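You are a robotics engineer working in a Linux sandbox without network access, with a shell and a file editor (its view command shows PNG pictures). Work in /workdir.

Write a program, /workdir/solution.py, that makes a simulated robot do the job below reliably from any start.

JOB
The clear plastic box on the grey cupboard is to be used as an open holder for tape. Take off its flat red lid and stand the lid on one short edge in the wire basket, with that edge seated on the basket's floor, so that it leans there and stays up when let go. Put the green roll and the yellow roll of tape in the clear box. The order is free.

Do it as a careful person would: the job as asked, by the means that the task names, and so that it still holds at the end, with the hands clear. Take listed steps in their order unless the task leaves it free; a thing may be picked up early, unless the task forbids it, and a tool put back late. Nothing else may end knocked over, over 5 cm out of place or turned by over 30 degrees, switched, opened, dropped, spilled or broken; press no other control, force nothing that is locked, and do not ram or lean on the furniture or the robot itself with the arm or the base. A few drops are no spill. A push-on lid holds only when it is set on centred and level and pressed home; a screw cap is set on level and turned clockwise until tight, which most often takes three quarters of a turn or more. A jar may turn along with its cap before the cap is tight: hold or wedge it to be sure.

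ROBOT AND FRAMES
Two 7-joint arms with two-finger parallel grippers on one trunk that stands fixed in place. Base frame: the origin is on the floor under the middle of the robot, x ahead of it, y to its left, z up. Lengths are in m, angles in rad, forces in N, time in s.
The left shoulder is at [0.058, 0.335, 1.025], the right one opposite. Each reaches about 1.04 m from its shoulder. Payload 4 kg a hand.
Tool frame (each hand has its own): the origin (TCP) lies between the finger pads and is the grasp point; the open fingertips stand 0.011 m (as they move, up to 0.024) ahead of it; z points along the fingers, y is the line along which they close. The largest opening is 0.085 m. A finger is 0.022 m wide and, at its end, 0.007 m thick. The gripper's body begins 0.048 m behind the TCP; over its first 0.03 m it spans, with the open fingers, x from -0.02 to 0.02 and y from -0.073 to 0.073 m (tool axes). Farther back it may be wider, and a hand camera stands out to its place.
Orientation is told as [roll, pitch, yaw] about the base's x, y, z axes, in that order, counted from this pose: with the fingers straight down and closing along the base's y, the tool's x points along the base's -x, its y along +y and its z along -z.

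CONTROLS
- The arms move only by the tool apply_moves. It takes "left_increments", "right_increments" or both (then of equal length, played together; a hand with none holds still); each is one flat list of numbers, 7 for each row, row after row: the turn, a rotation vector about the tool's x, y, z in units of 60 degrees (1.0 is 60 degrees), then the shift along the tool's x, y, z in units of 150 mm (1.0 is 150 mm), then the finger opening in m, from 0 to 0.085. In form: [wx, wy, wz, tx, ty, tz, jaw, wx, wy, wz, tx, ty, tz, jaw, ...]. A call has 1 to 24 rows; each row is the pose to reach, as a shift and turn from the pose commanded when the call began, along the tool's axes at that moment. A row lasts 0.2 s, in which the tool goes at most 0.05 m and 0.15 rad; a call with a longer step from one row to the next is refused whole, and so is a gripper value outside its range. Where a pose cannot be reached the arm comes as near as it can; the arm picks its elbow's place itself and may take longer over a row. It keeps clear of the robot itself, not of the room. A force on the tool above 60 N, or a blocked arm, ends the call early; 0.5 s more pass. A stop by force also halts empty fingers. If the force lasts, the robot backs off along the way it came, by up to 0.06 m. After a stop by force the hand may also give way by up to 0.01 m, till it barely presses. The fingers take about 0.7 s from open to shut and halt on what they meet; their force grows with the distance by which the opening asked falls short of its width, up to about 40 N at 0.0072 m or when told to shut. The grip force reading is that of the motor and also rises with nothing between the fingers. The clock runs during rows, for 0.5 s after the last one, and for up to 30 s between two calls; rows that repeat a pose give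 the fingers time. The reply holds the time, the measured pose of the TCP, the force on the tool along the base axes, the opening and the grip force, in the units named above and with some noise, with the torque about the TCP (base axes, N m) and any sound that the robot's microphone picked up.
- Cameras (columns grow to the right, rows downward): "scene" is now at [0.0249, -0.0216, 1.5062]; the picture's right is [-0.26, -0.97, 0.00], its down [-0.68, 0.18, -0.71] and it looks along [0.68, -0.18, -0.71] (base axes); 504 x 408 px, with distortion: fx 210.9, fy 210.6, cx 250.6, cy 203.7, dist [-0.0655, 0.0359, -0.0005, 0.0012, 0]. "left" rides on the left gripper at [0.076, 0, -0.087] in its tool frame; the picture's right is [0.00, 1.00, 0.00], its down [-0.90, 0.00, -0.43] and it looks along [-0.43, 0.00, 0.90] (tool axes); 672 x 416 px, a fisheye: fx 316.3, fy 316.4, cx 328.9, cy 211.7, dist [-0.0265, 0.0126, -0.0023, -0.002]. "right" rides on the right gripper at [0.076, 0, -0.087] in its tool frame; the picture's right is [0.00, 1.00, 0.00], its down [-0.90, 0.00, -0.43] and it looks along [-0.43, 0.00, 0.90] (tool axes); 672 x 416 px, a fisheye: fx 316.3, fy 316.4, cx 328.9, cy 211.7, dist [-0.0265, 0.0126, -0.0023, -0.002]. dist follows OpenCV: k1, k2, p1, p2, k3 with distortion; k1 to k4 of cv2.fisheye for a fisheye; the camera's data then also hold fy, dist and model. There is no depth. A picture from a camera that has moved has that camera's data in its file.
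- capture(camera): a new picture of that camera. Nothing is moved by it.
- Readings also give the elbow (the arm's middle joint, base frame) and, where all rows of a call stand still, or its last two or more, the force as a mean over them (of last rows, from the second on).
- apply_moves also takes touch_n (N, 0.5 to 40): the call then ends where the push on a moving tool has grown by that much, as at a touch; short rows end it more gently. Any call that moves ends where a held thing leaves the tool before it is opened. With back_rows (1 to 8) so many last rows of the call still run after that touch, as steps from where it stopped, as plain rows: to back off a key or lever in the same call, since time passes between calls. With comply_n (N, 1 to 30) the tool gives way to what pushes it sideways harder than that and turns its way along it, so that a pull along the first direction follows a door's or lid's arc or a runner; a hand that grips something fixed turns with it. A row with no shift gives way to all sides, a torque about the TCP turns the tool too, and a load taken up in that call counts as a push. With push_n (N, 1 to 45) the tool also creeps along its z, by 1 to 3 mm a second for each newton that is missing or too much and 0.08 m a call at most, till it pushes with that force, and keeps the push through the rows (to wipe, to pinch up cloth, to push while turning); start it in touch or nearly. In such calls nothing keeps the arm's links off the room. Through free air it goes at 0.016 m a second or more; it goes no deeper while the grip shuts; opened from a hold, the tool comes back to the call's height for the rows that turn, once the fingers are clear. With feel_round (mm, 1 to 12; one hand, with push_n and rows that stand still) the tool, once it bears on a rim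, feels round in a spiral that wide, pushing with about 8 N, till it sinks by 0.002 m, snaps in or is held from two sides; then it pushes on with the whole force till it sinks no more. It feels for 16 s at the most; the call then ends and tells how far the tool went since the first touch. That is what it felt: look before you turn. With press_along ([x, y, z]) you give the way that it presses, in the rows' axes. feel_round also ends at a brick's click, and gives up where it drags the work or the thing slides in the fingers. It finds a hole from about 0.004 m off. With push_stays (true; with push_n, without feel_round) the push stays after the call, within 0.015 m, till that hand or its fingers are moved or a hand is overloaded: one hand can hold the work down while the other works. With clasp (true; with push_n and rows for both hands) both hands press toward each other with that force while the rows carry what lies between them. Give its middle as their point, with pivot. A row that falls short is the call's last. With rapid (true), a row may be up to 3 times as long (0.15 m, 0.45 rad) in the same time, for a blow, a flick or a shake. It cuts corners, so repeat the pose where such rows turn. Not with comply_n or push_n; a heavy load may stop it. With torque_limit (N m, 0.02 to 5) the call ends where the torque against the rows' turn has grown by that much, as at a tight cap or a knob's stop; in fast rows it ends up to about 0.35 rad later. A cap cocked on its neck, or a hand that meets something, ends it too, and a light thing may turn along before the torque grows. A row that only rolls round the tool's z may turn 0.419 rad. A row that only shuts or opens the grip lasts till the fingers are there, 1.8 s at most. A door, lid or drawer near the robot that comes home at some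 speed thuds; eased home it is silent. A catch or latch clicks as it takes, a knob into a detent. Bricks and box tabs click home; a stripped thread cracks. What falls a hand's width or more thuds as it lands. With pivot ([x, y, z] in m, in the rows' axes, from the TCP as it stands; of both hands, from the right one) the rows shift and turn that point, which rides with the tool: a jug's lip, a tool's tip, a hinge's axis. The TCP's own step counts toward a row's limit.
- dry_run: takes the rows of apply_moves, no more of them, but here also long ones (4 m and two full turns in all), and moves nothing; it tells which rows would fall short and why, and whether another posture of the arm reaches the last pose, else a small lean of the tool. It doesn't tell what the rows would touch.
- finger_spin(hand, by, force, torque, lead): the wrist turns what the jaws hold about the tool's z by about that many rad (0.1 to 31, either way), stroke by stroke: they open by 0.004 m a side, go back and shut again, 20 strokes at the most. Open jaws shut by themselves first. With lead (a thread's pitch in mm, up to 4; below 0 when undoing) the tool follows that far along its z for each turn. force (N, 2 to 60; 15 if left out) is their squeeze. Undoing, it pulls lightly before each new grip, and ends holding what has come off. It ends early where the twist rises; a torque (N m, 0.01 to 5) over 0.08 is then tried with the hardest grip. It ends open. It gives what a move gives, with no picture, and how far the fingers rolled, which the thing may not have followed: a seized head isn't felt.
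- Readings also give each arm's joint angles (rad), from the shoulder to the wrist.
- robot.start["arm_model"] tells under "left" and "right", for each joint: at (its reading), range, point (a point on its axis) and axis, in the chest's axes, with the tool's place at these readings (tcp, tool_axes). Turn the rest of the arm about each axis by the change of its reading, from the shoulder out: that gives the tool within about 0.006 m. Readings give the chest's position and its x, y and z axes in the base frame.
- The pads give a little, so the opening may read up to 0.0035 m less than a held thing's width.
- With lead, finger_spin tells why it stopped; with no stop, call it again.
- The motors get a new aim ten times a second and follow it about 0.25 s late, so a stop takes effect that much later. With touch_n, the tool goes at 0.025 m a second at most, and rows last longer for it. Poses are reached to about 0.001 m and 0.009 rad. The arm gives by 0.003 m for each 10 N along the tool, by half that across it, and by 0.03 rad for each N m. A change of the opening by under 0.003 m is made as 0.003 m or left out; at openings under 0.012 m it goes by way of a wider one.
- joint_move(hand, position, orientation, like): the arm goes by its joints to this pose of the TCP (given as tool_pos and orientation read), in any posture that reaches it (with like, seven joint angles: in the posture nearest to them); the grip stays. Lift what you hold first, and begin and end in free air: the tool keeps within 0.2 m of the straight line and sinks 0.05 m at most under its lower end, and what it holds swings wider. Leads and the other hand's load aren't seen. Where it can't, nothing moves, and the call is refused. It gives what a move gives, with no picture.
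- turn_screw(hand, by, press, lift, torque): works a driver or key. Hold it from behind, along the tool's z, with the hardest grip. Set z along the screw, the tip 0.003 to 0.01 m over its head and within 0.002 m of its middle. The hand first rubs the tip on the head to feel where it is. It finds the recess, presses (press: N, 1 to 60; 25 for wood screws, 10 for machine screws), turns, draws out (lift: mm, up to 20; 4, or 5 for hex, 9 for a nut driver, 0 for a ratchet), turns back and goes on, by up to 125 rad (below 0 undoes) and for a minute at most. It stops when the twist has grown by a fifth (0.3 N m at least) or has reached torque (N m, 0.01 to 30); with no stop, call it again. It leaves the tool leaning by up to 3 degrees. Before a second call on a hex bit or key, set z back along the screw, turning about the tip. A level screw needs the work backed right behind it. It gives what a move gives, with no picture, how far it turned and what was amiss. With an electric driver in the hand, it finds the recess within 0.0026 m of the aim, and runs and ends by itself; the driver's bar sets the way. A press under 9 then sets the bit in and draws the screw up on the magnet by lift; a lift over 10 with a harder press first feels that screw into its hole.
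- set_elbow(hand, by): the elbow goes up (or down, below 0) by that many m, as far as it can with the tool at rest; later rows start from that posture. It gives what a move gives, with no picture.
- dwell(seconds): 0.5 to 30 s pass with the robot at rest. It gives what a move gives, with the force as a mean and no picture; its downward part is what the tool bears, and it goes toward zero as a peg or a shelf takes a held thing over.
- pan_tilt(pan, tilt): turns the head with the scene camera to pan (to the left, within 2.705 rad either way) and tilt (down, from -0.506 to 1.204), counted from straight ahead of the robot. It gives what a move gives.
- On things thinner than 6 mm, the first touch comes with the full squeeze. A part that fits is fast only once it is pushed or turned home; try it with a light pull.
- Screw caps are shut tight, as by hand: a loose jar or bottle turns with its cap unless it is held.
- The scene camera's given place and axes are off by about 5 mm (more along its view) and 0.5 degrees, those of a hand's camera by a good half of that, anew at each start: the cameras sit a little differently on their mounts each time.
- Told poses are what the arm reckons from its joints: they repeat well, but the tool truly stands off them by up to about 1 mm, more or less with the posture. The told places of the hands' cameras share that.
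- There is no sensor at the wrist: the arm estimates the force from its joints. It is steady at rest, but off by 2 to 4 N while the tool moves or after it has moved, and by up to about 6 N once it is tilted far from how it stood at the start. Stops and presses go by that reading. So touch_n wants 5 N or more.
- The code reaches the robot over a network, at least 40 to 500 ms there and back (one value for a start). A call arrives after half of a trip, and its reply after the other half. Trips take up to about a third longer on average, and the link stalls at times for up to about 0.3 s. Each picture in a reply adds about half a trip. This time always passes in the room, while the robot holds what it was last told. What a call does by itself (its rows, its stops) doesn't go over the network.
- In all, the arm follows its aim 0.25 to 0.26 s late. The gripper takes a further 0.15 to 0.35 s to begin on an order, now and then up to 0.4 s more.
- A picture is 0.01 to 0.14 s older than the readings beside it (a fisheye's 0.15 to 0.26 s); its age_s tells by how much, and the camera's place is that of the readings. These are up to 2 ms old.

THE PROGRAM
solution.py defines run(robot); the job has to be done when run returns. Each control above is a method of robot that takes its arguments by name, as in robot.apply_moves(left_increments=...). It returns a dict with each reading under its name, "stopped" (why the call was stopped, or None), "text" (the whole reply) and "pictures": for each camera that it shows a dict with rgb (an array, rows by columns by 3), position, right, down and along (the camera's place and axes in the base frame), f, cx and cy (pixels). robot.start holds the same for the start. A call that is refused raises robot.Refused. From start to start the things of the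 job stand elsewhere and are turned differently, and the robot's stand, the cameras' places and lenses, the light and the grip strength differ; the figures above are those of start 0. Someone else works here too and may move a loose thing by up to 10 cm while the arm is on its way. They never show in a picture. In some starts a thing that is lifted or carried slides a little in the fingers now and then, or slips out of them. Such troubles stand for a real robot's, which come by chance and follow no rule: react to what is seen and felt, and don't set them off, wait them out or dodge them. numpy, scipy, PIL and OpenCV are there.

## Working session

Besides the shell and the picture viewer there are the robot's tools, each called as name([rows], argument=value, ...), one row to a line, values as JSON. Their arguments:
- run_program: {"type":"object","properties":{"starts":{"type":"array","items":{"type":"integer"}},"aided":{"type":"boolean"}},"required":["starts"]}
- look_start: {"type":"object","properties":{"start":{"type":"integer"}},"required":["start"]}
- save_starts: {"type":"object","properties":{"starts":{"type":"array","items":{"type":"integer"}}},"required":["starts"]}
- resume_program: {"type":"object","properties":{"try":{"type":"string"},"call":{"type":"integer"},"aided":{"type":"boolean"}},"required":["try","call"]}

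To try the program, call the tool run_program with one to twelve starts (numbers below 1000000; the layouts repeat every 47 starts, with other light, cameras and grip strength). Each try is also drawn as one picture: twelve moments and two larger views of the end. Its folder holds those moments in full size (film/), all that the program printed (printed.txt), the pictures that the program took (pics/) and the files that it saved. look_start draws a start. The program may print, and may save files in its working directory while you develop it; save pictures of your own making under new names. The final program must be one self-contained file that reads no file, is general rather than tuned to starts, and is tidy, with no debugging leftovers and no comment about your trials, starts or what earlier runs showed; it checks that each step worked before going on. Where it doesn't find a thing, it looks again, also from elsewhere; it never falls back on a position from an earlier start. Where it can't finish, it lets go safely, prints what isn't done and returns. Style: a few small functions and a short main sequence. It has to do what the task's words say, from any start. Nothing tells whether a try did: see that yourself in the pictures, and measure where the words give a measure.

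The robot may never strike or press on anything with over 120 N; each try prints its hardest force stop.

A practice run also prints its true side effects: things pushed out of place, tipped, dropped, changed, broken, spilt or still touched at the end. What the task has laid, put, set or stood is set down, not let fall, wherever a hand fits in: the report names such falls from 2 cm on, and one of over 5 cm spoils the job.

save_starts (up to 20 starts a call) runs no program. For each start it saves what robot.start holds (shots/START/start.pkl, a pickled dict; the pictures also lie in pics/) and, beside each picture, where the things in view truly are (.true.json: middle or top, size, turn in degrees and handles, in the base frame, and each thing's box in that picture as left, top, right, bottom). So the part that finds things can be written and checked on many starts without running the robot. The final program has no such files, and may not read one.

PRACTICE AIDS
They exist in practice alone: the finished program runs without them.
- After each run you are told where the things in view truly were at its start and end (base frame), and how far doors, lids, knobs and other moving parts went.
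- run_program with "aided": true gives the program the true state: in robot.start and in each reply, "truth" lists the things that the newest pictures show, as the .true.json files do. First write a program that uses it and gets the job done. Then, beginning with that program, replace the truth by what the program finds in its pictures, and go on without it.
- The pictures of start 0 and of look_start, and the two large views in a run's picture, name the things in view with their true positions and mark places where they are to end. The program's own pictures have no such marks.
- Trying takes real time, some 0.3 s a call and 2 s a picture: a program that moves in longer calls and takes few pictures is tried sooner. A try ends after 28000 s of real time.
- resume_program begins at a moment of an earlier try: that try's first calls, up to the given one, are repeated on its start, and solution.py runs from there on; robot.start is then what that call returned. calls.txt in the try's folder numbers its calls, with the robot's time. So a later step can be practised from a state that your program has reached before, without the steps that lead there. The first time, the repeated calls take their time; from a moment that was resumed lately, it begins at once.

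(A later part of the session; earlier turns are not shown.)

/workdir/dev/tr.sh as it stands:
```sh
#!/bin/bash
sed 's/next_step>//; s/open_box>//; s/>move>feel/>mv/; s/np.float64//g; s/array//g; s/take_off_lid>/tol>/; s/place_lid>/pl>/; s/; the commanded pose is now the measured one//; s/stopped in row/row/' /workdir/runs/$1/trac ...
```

run_program(starts=[1,9,10,12,14,19,21,23], aided=true)

```text
start 1: the program ran to its end; ended at 918 s after 496 calls; force stops 0; side effects: none; picture: runs/048_start1/film.png
truly, at the start (base frame, m): store box middle [0.623, 0.523, 0.83], turned 90.0 degrees; lid middle [0.623, 0.523, 0.859], turned 90.0 degrees; wire basket middle [0.757, 0.665, 0.83], turned -176.0 degrees; insulating tape middle [0.438, 0.591, 0.809], turned -157.0 degrees; insulating tape middle [0.583, 0.378, 0.809], turned -53.0 degrees; buffed ring middle [0.496, 0.635, 0.801], turned -160.0 degrees; buffed ring middle [0.507, 0.668, 0.801], turned 100.0 degrees; buffed ring middle [0.495, 0.703, 0.801], turned 0.0 degrees; cleaner timer dial middle [0.53, 0.833, 0.862], turned to 0.0 degrees (shut 0.0, open 150.0)
truly, at the end (base frame, m): store box middle [0.611, 0.51, 0.83], turned 70.0 degrees; lid middle [0.803, 0.679, 0.901], turned 58.0 degrees; wire basket middle [0.756, 0.664, 0.83], turned -177.0 degrees; insulating tape middle [0.625, 0.546, 0.813], turned -129.0 degrees; insulating tape middle [0.602, 0.478, 0.813], turned -129.0 degrees; buffed ring middle [0.496, 0.635, 0.801], turned -160.0 degrees; buffed ring middle [0.507, 0.668, 0.801], turned 100.0 degrees; buffed ring middle [0.495, 0.703, 0.801], turned 0.0 degrees; cleaner timer dial middle [0.53, 0.833, 0.862], turned to 0.0 degrees (shut 0.0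, open 150.0); cleaner lid middle [0.621, 0.873, 0.926], turned to -0.0 degrees (shut 0.0, open 105.0); cleaner start key middle [0.54, 0.905, 0.856], slid to -0.0 (shut 0.0, open 0.002); ultrasonic cleaner middle [0.613, 0.873, 0.861], turned -90.0 degrees
truly, parts that move: cleaner timer dial turns from 0 (shut) to 150 (open) degrees: 0 at the start, 0 to 0 on the way, 0 at the end; cleaner lid turns from 0 (shut) to 105 (open) degrees: -0 at the start, -0 to -0 on the way, -0 at the end; cleaner start key slides from 0 (shut) to 2 (open) mm: -0 at the start, -0 to -0 on the way, -0 at the end; right low cupboard door turns from 0 (shut) to 108 (open) degrees: 0 at the start, 0 to 0 on the way, 0 at the end; top drawer slides from 0 (shut) to 315 (open) mm: 0 at the start, 0 to 0 on the way, 0 at the end
Trouble: the left hand did not get there: stopped in row 18 (left hand): the force on the tool changed by as much as was asked; the commanded pose now lies on the row's line, as far along as the tool got
Trouble: there is no free viewpoint
Trouble: there is no free viewpoint
Trouble: there is no free viewpoint
Trouble: there is no free viewpoint
Trouble: there is no free viewpoint
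Trouble: there is no free viewpoint
Trouble: there is no free viewpoint
Trouble: there is no free viewpoint
Trouble: the lid does not stay up
Trouble: the fallen lid is no longer there
Trouble: there is no free viewpoint
The job is done.

start 9: the program ran to its end; ended at 506 s after 239 calls; force stops 0; side effects: none; picture: runs/048_start9/film.png
truly, at the start (base frame, m): store box middle [0.756, 0.041, 0.83], turned 50.0 degrees; lid middle [0.756, 0.041, 0.859], turned 50.0 degrees; wire basket middle [0.828, 0.177, 0.83], turned -130.0 degrees; insulating tape middle [0.868, 0.01, 0.809], turned -45.0 degrees; insulating tape middle [0.443, -0.041, 0.809], turned 170.0 degrees; buffed ring middle [0.732, 0.209, 0.801], turned 160.0 degrees
truly, at the end (base frame, m): store box middle [0.756, 0.041, 0.83], turned 49.0 degrees; lid middle [0.855, 0.193, 0.901], turned 138.0 degrees; wire basket middle [0.829, 0.176, 0.83], turned -130.0 degrees; insulating tape middle [0.784, 0.069, 0.813], turned -128.0 degrees; insulating tape middle [0.73, 0.015, 0.813], turned 137.0 degrees; buffed ring middle [0.732, 0.209, 0.801], turned 160.0 degrees; buffed ring middle [0.762, 0.227, 0.801], turned 60.0 degrees; buffed ring middle [0.775, 0.262, 0.801], turned -40.0 degrees; cleaner timer dial middle [0.885, 0.338, 0.862], turned to 0.0 degrees (shut 0.0, open 150.0); cleaner lid middle [0.981, 0.31, 0.926], turned to -0.0 degrees (shut 0.0, open 105.0); cleaner start key middle [0.94, 0.386, 0.856], slid to -0.0 (shut 0.0, open 0.002); ultrasonic cleaner middle [0.975, 0.315, 0.861], turned -130.0 degrees
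truly, parts that move: cleaner timer dial turns from 0 (shut) to 150 (open) degrees: 0 at the start, 0 to 0 on the way, 0 at the end; cleaner lid turns from 0 (shut) to 105 (open) degrees: -0 at the start, -0 to -0 on the way, -0 at the end; cleaner start key slides from 0 (shut) to 2 (open) mm: -0 at the start, -0 to -0 on the way, -0 at the end; right low cupboard door turns from 0 (shut) to 108 (open) degrees: 0 at the start, 0 to 0 on the way, 0 at the end; top drawer slides from 0 (shut) to 315 (open) mm: 0 at the start, 0 to 0 on the way, 0 at the end
Trouble: the fingers missed the green roll
The job is done.

start 10: the program ran to its end; ended at 488 s after 247 calls; force stops 0; side effects: none; picture: runs/048_start10/film.png
truly, at the start (base frame, m): store box middle [0.845, 0.071, 0.83], turned 51.0 degrees; lid middle [0.845, 0.071, 0.859], turned 51.0 degrees; wire basket middle [0.914, 0.208, 0.83], turned -129.0 degrees; insulating tape middle [0.712, -0.041, 0.809], turned -14.0 degrees; insulating tape middle [0.632, 0.049, 0.809], turned -6.0 degrees
truly, at the end (base frame, m): store box middle [0.823, 0.045, 0.83], turned 48.0 degrees; lid middle [0.938, 0.222, 0.901], turned 131.0 degrees; wire basket middle [0.915, 0.207, 0.83], turned -129.0 degrees; insulating tape middle [0.85, 0.072, 0.813], turned -79.0 degrees; insulating tape middle [0.8, 0.018, 0.813], turned -61.0 degrees; buffed ring middle [0.817, 0.239, 0.801], turned 161.0 degrees; buffed ring middle [0.847, 0.257, 0.801], turned 61.0 degrees; buffed ring middle [0.859, 0.292, 0.801], turned -39.0 degrees; cleaner timer dial middle [0.968, 0.371, 0.862], turned to 0.0 degrees (shut 0.0, open 150.0); cleaner lid middle [1.065, 0.344, 0.926], turned to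 -0.0 degrees (shut 0.0, open 105.0); ultrasonic cleaner middle [1.058, 0.349, 0.861], turned -129.0 degrees; cleaner start key middle [1.022, 0.42, 0.856], slid to -0.0 (shut 0.0, open 0.002)
truly, parts that move: cleaner lid turns from 0 (shut) to 105 (open) degrees: -0 at the start, -0 to -0 on the way, -0 at the end; cleaner timer dial turns from 0 (shut) to 150 (open) degrees: 0 at the start, 0 to 0 on the way, 0 at the end; cleaner start key slides from 0 (shut) to 2 (open) mm: -0 at the start, -0 to -0 on the way, -0 at the end; right low cupboard door turns from 0 (shut) to 108 (open) degrees: 0 at the start, 0 to 0 on the way, 0 at the end; top drawer slides from 0 (shut) to 315 (open) mm: 0 at the start, 0 to 0 on the way, 0 at the end
The job is done.

start 12: the program ran to its end; ended at 350 s after 191 calls; force stops 0; side effects: none; picture: runs/048_start12/film.png
truly, at the start (base frame, m): store box middle [0.8, 0.043, 0.83], turned 47.0 degrees; lid middle [0.8, 0.043, 0.859], turned 47.0 degrees; wire basket middle [0.926, 0.137, 0.83], turned 129.0 degrees; insulating tape middle [0.633, 0.061, 0.809], turned 24.0 degrees; insulating tape middle [0.566, -0.169, 0.809], turned -58.0 degrees
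truly, at the end (base frame, m): store box middle [0.8, 0.05, 0.83], turned 50.0 degrees; lid middle [0.9, 0.156, 0.9], turned -132.0 degrees; wire basket middle [0.924, 0.138, 0.83], turned 128.0 degrees; insulating tape middle [0.826, 0.079, 0.813], turned 29.0 degrees; insulating tape middle [0.774, 0.022, 0.813], turned -68.0 degrees; buffed ring middle [0.784, 0.212, 0.801], turned 157.0 degrees; buffed ring middle [0.815, 0.228, 0.801], turned 57.0 degrees; buffed ring middle [0.83, 0.262, 0.801], turned -43.0 degrees; cleaner timer dial middle [0.944, 0.333, 0.862], turned to 0.0 degrees (shut 0.0, open 150.0); cleaner lid middle [1.039, 0.299, 0.926], turned to -0.0 degrees (shut 0.0, open 105.0); ultrasonic cleaner middle [1.032, 0.305, 0.861], turned -133.0 degrees; cleaner start key middle [1.001, 0.378, 0.856], slid to -0.0 (shut 0.0, open 0.002)
truly, parts that move: cleaner timer dial turns from 0 (shut) to 150 (open) degrees: 0 at the start, 0 to 0 on the way, 0 at the end; cleaner lid turns from 0 (shut) to 105 (open) degrees: -0 at the start, -0 to -0 on the way, -0 at the end; cleaner start key slides from 0 (shut) to 2 (open) mm: -0 at the start, -0 to -0 on the way, -0 at the end; right low cupboard door turns from 0 (shut) to 108 (open) degrees: 0 at the start, 0 to 0 on the way, 0 at the end; top drawer slides from 0 (shut) to 315 (open) mm: 0 at the start, 0 to 0 on the way, 0 at the end
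The job is done.

start 14: the program ran to its end; ended at 541 s after 274 calls; force stops 0; side effects: none; picture: runs/048_start14/film.png
truly, at the start (base frame, m): store box middle [0.798, 0.0, 0.83], turned 47.0 degrees; lid middle [0.798, 0.0, 0.859], turned 47.0 degrees; wire basket middle [0.877, 0.132, 0.83], turned -133.0 degrees; insulating tape middle [0.618, -0.05, 0.809], turned -164.0 degrees; insulating tape middle [0.601, -0.24, 0.809], turned -104.0 degrees
truly, at the end (base frame, m): store box middle [0.778, -0.022, 0.83], turned 47.0 degrees; lid middle [0.903, 0.144, 0.901], turned 132.0 degrees; wire basket middle [0.877, 0.129, 0.83], turned -132.0 degrees; insulating tape middle [0.801, 0.005, 0.813], turned 163.0 degrees; insulating tape middle [0.751, -0.051, 0.813], turned -175.0 degrees; buffed ring middle [0.783, 0.169, 0.801], turned 157.0 degrees; buffed ring middle [0.814, 0.185, 0.801], turned 57.0 degrees; buffed ring middle [0.828, 0.219, 0.801], turned -43.0 degrees; cleaner timer dial middle [0.943, 0.29, 0.862], turned to 0.0 degrees (shut 0.0, open 150.0); cleaner lid middle [1.037, 0.256, 0.926], turned to -0.0 degrees (shut 0.0, open 105.0); cleaner start key middle [1.0, 0.335, 0.856], slid to -0.0 (shut 0.0, open 0.002); ultrasonic cleaner middle [1.031, 0.262, 0.861], turned -133.0 degrees
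truly, parts that move: cleaner timer dial turns from 0 (shut) to 150 (open) degrees: 0 at the start, 0 to 0 on the way, 0 at the end; cleaner lid turns from 0 (shut) to 105 (open) degrees: -0 at the start, -0 to -0 on the way, -0 at the end; cleaner start key slides from 0 (shut) to 2 (open) mm: -0 at the start, -0 to -0 on the way, -0 at the end; right low cupboard door turns from 0 (shut) to 108 (open) degrees: 0 at the start, 0 to 0 on the way, 0 at the end; top drawer slides from 0 (shut) to 315 (open) mm: 0 at the start, 0 to 0 on the way, 0 at the end
Trouble: the left hand did not get there: stopped in row 3 (left hand): the held thing left the tool; the commanded pose is now the measured one
Trouble: the right hand did not get there: stopped in row 1 (right hand): the held thing left the tool; the commanded pose is now the measured one
The job is done.

start 19: the program ran to its end; ended at 582 s after 313 calls; force stops 0; side effects: none; picture: runs/048_start19/film.png
truly, at the start (base frame, m): store box middle [0.838, -0.029, 0.83], turned 42.0 degrees; lid middle [0.838, -0.029, 0.859], turned 42.0 degrees; wire basket middle [0.927, 0.097, 0.83], turned -138.0 degrees; insulating tape middle [0.713, -0.135, 0.809], turned 114.0 degrees; insulating tape middle [0.58, -0.067, 0.809], turned -8.0 degrees
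truly, at the end (base frame, m): store box middle [0.826, -0.031, 0.83], turned 41.0 degrees; lid middle [0.899, 0.086, 0.901], turned 127.0 degrees; wire basket middle [0.926, 0.098, 0.83], turned -137.0 degrees; insulating tape middle [0.855, -0.01, 0.813], turned 80.0 degrees; insulating tape middle [0.801, -0.056, 0.813], turned -36.0 degrees; buffed ring middle [0.835, 0.141, 0.801], turned 152.0 degrees; buffed ring middle [0.867, 0.155, 0.801], turned 52.0 degrees; buffed ring middle [0.884, 0.188, 0.801], turned -48.0 degrees; cleaner timer dial middle [1.004, 0.25, 0.862], turned to 0.0 degrees (shut 0.0, open 150.0); cleaner lid middle [1.095, 0.209, 0.926], turned to -0.0 degrees (shut 0.0, open 105.0); ultrasonic cleaner middle [1.089, 0.215, 0.861], turned -138.0 degrees; cleaner start key middle [1.064, 0.291, 0.856], slid to -0.0 (shut 0.0, open 0.002)
truly, parts that move: cleaner lid turns from 0 (shut) to 105 (open) degrees: -0 at the start, -0 to -0 on the way, -0 at the end; cleaner timer dial turns from 0 (shut) to 150 (open) degrees: 0 at the start, 0 to 0 on the way, 0 at the end; top drawer slides from 0 (shut) to 315 (open) mm: 0 at the start, 0 to 0 on the way, 0 at the end; cleaner start key slides from 0 (shut) to 2 (open) mm: -0 at the start, -0 to -0 on the way, -0 at the end; right low cupboard door turns from 0 (shut) to 108 (open) degrees: 0 at the start, 0 to 0 on the way, 0 at the end
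Trouble: the fingers missed the green roll
Trouble: the lid is not between the fingers
The job is done.

start 21: the program ran to its end; ended at 431 s after 221 calls; force stops 0; side effects: none; picture: runs/048_start21/film.png
truly, at the start (base frame, m): store box middle [0.801, -0.045, 0.83], turned 43.0 degrees; lid middle [0.801, -0.045, 0.859], turned 43.0 degrees; wire basket middle [0.996, -0.08, 0.83], turned -109.0 degrees; insulating tape middle [0.877, 0.069, 0.809], turned -44.0 degrees; insulating tape middle [0.571, -0.006, 0.809], turned -121.0 degrees
truly, at the end (base frame, m): store box middle [0.798, -0.046, 0.83], turned 43.0 degrees; lid middle [0.969, -0.103, 0.9], turned -32.0 degrees; wire basket middle [0.983, -0.077, 0.83], turned -106.0 degrees; insulating tape middle [0.828, -0.022, 0.813], turned -72.0 degrees; insulating tape middle [0.774, -0.071, 0.813], turned 134.0 degrees; buffed ring middle [0.796, 0.124, 0.801], turned 153.0 degrees; buffed ring middle [0.829, 0.138, 0.801], turned 53.0 degrees; buffed ring middle [0.845, 0.171, 0.801], turned -47.0 degrees; cleaner timer dial middle [0.964, 0.234, 0.862], turned to 0.0 degrees (shut 0.0, open 150.0); cleaner lid middle [1.056, 0.194, 0.926], turned to -0.0 degrees (shut 0.0, open 105.0); ultrasonic cleaner middle [1.05, 0.2, 0.861], turned -137.0 degrees; cleaner start key middle [1.024, 0.275, 0.856], slid to -0.0 (shut 0.0, open 0.002)
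truly, parts that move: cleaner lid turns from 0 (shut) to 105 (open) degrees: -0 at the start, -0 to -0 on the way, -0 at the end; cleaner timer dial turns from 0 (shut) to 150 (open) degrees: 0 at the start, 0 to 0 on the way, 0 at the end; cleaner start key slides from 0 (shut) to 2 (open) mm: -0 at the start, -0 to -0 on the way, -0 at the end; right low cupboard door turns from 0 (shut) to 108 (open) degrees: 0 at the start, 0 to 0 on the way, 0 at the end
The job is done.

start 23: the program ran to its end; ended at 362 s after 192 calls; force stops 0; side effects: none; picture: runs/048_start23/film.png
truly, at the start (base frame, m): store box middle [0.768, -0.086, 0.83], turned 40.0 degrees; lid middle [0.768, -0.086, 0.859], turned 40.0 degrees; wire basket middle [0.901, -0.168, 0.83], turned -76.0 degrees; insulating tape middle [0.65, 0.064, 0.809], turned 81.0 degrees; insulating tape middle [0.458, -0.127, 0.809], turned -158.0 degrees
truly, at the end (base frame, m): store box middle [0.768, -0.084, 0.83], turned 39.0 degrees; lid middle [0.882, -0.137, 0.9], turned -154.0 degrees; wire basket middle [0.897, -0.162, 0.83], turned -77.0 degrees; insulating tape middle [0.799, -0.061, 0.813], turned 76.0 degrees; insulating tape middle [0.737, -0.108, 0.813], turned 89.0 degrees; buffed ring middle [0.773, 0.084, 0.801], turned 150.0 degrees; buffed ring middle [0.806, 0.096, 0.801], turned 50.0 degrees; buffed ring middle [0.824, 0.128, 0.801], turned -50.0 degrees; cleaner timer dial middle [0.947, 0.184, 0.862], turned to 0.0 degrees (shut 0.0, open 150.0); cleaner lid middle [1.036, 0.139, 0.926], turned to -0.0 degrees (shut 0.0, open 105.0); cleaner start key middle [1.009, 0.222, 0.856], slid to -0.0 (shut 0.0, open 0.002); ultrasonic cleaner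 middle [1.031, 0.146, 0.861], turned -140.0 degrees
truly, parts that move: cleaner timer dial turns from 0 (shut) to 150 (open) degrees: 0 at the start, 0 to 0 on the way, 0 at the end; cleaner lid turns from 0 (shut) to 105 (open) degrees: -0 at the start, -0 to -0 on the way, -0 at the end; cleaner start key slides from 0 (shut) to 2 (open) mm: -0 at the start, -0 to -0 on the way, -0 at the end; top drawer slides from 0 (shut) to 315 (open) mm: 0 at the start, 0 to 0 on the way, 0 at the end; second drawer slides from 0 (shut) to 315 (open) mm: 0 at the start, 0 to 0 on the way, 0 at the end; right low cupboard door turns from 0 (shut) to 108 (open) degrees: 0 at the start, 0 to 0 on the way, 0 at the end
The job is done.
```

```bash
cd /workdir && python dev/sum.py 048; Q=1 dev/tr.sh 048_start1 230 | grep -n -m1 -B12 'TROUBLE there is no free' 
```

```text
048_start1 y/l STOP@23:move_roll>pick_roll>move:the force on the tool change !!the left hand did not get there: stopped in row 18 (left hand): the force on the y/l b0 shove box left y/l b0 touch6.6 PEEL(0,T,-2N,0.017) g1/2 g2/2 g6/1 elbow148 REFUSED@223 REFUSED@225 !!there is no free viewpoint REFUSED@227 REFUSED@237 REFUSED@239 !!there is no free viewpoint REFUSED@249 REFUSED@251 !!there is no free viewpoint REFUSED@261 REFUSED@263 !!there is no free viewpoint REFUSED@273 REFUSED@275 !!there is no free viewpoint REFUSED@285 REFUSED@287 !!there is no free viewpoint REFUSED@297 REFUSED@299 !!there is no free viewpoint REFUSED@309 REFUSED@311 !!there is no free viewpoint !!the lid does not stay up pick left [-0.077 -0.037 -0.008] [0.77 0.64 0.  ] !!the fallen lid is no longer there pick left [-0.077  0.037 -0.009] [ 0.77 -0.64 -0.  ] pick left [-0.01   0.053 -0.016] [-0.   -0.97  0.26] REFUSED@397 !!there is no free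 viewpoint g/l b0 y/l elbow38 b5
048_start9 touch8.7 PEEL(0,T,1N,0.017) g3/3 g1/0 g4/2 g3/0 g0/0 g1/0 s[36,-13,20,-121,7,-11] o[36,-13,20,-121,7,-11] g/l !!the fingers missed the green roll g/r b3 y/l b4
048_start10 g/r b0 touch7.2 PEEL(0,T,-1N,0.017) g3/1 g2/1 g4/4 elbow31 g8/1 g0/0 g2/1 s[36,-13,20,-120,7,-11] o[37,-12,19,-120,8,-10] g/l b2 y/l b1
048_start12 touch5.7 PEEL(0,T,-1N,0.017) g1/1 g2/1 g2/0 g1/1 g0/0 s[36,-14,17,-121,8,-11] o[36,-13,16,-122,9,-8] g/l b3 y/l b5
048_start14 touch6.0 PEEL(0,T,-2N,0.017) g1/0 g3/2 g3/1 elbow32 g1/1 g5/4 g1/1 s[36,-12,18,-121,7,-11] o[37,-12,19,-121,7,-10] g/r b3 y/l STOP@188:move_roll>carry>move:the held thing left the tool !!the left hand did not get there: stopped in row 3 (left hand): the held thing le y/r STOP@221:move_roll>carry>move:the held thing left the tool !!the right hand did not get there: stopped in row 1 (right hand): the held thing  y/r b3
048_start19 g/r !!the fingers missed the green roll g/r b0 touch6.0 PEEL(0,T,-10N,0.017) !!the lid is not between the fingers pick right [-0.081 -0.038  0.002] [ 0.86  0.08 -0.5 ] g12/21 elbow134 g1/1 g1/1 g0/1 g0/0 s[38,-15,20,-121,8,-11] o[37,-14,20,-121,9,-10] g/r b5 y/l b2
048_start21 touch7.9 PEEL(0,T,-10N,0.017) PEEL(-0.001,T,1N,0.017) g1/1 g2/2 g2/1 g1/0 g6/5 s[43,-5,18,-122,8,-6] g10/8 g1/0 g5/4 s[42,-7,19,-122,8,-7] o[42,-7,18,-122,8,-7] g/l b2 y/r b0
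048_start23 touch6.8 PEEL(0,T,2N,0.017) g2/1 g2/1 g3/1 g1/1 g1/0 s[37,-14,18,-121,7,-11] o[36,-13,18,-121,8,-10] g/r b3 y/r b3
283-218 t418.7 pl>sight_basket>carry>mv left p[0.5896,0.5448,0.9372] F[2.2,1.1,-2.2] w0.0164 g33.5 q[-1.1,1.1,-0.2,1.5,1.8,-1.5,-2.1]
284-219 tNone pl>sight_basket>carry>can_go left every row is in reach
285-220 t422.9 pl>sight_basket>carry>mv left p[0.7642,0.6454,1.0566] F[-1.0,1.1,-0.3] w0.0164 g34.0 q[0.5,1.3,1.5,1.3,-0.1,0.5,-1.4]
286-     = lid [0.781, 0.673, 1.002] y104.0 t82 [0.909, 1.095]
287-221 t426.7 pl>sight_basket>carry>raise_elbow left p[0.7644,0.6455,1.0565] F[0.2,2.6,-0.9] w0.0164 g33.2 q[0.2,0.9,0.5,1.3,1.3,0.8,-2.2]
288-# EV elbow148
289-# VIEW [-20.   25.    0.1] 1.991 0.044
290-222 t429.6 pl>sight_basket>look_at>travel>swing right p[0.4361,0.1156,1.4283] F[2.0,1.2,-2.1] w0.0853 g0.0 q[1.1,0.1,-0.1,1.0,0.6,1.1,-0.6]
291-223 joint_move pl>sight_basket>look_at>travel>swing REFUSED it found no way there; nothing moved
292-224 t433.3 pl>sight_basket>look_at>travel>swing>mv right p[0.4661,0.3524,1.4655] F[1.4,1.1,-3.0] w0.0853 g0.0 q[1.3,0.6,0.1,0.6,1.1,0.8,-1.1]
293-225 joint_move pl>sight_basket>look_at>travel>swing REFUSED it found no way there; nothing moved
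294-226 t435.3 pl>sight_basket>look_at>travel>swing>mv right p[0.4987,0.4088,1.3407] F[2.1,2.1,-2.2] w0.0853 g0.1 q[1.4,0.8,0.3,0.8,1.3,0.7,-1.5] X{'right hand out of reach, approached as far as the arm can': 'row 6 (row 6: the arm wo
295:# TROUBLE there is no free viewpoint
```

```bash
cd /workdir && grep -n '^226 ' runs/048_start1/trace.txt | cut -c150-600; Q=1 dev/tr.sh 048_start1 200 | sed -n '296,312p'; ls runs/048_start1 runs/048_start1/film; grep -n -E '^ *(226|225|223)\b' runs/048_start1/calls.txt | cut -c1-500
```

```text
1.4,0.8,0.3,0.8,1.3,0.7,-1.5] X{'right hand out of reach, approached as far as the arm can': 'row 6 (row 6: the arm would meet the other arm; short by 0.008 m and 0.0 rad)'}
227 joint_move pl>let_go>rest>swing REFUSED it found no way there; nothing moved
228 t437.0 pl>let_go>rest>swing>mv right p[0.4983,0.4071,1.3402] F[2.4,2.6,-2.0] w0.0853 g0.1 q[1.4,0.8,0.3,0.8,1.3,0.6,-1.5] X{'right hand out of reach, approached as far as the arm can': 'row 1 (row
229 t438.0 pl>let_go>grip right p[0.4984,0.4071,1.3402] F[2.3,2.6,-2.1] w0.0853 g0.0 q[1.4,0.8,0.3,0.8,1.3,0.6,-1.5]
230 t440.7 pl>rest>swing right p[0.5574,0.1063,1.4019] F[2.2,3.3,-2.4] w0.0853 g0.0 q[1.1,0.3,0.2,1.1,0.8,0.9,-1.0]
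231 t443.0 pl>rest>swing right p[0.4683,-0.0639,1.3031] F[1.2,1.7,-1.9] w0.0853 g0.1 q[0.9,-0.1,0.1,1.4,0.4,1.1,-0.5]
232 t445.3 pl>rest>swing right p[0.3096,-0.1314,1.1632] F[0.5,0.7,-0.6] w0.0853 g0.0 q[0.7,-0.2,0.0,1.7,0.0,1.3,0.0]
233 t446.1 pl>sight_basket>carry>mv left p[0.7644,0.6454,1.0562] F[1.4,0.7,-1.8] w0.0164 g33.8 q[0.2,0.9,0.5,1.3,1.3,0.8,-2.2]
234 tNone pl>sight_basket>carry>can_go left every row is in reach
235 t447.2 pl>sight_basket>carry>mv left p[0.7644,0.6454,1.0561] F[1.4,0.8,-1.9] w0.0164 g33.7 q[0.2,0.9,0.5,1.3,1.3,0.8,-2.2]
# VIEW [-20.   25.    0.1] 1.991 0.045
236 t450.1 pl>sight_basket>look_at>travel>swing right p[0.4343,0.1166,1.4292] F[0.9,1.7,-1.5] w0.0853 g0.1 q[1.1,0.1,-0.1,1.0,0.6,1.1,-0.6]
237 joint_move pl>sight_basket>look_at>travel>swing REFUSED it found no way there; nothing moved
238 t452.9 pl>sight_basket>look_at>travel>swing>mv right p[0.4616,0.3546,1.4652] F[3.2,1.7,-2.6] w0.0853 g0.0 q[1.4,0.6,0.1,0.6,1.1,0.8,-1.2]
239 joint_move pl>sight_basket>look_at>travel>swing REFUSED it found no way there; nothing moved
240 t454.8 pl>sight_basket>look_at>travel>swing>mv right p[0.4966,0.4111,1.3378] F[3.1,1.7,-3.5] w0.0853 g0.0 q[1.4,0.8,0.3,0.8,1.3,0.6,-1.5] X{'right hand out of reach, approached as far as the arm c
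# TROUBLE there is no free viewpoint
241 t457.3 pl>let_go>rest>swing right p[0.5581,0.108,1.4018] F[1.0,2.8,-1.2] w0.0853 g0.0 q[1.1,0.3,0.2,1.1,0.9,0.9,-1.0]
runs/048_start1:
calls.txt
film
film.png
pics
pics.pkl
printed.txt
solution.py
start.pkl
trace.txt

runs/048_start1/film:
00_0s.png
01_35s.png
02_73s.png
03_109s.png
04_159s.png
05_224s.png
06_313s.png
07_433s.png
08_601s.png
09_706s.png
10_828s.png
11_918s.png
223:223 433.3 s apply_moves
225:225 437.0 s apply_moves
226:226 438.0 s apply_moves
```

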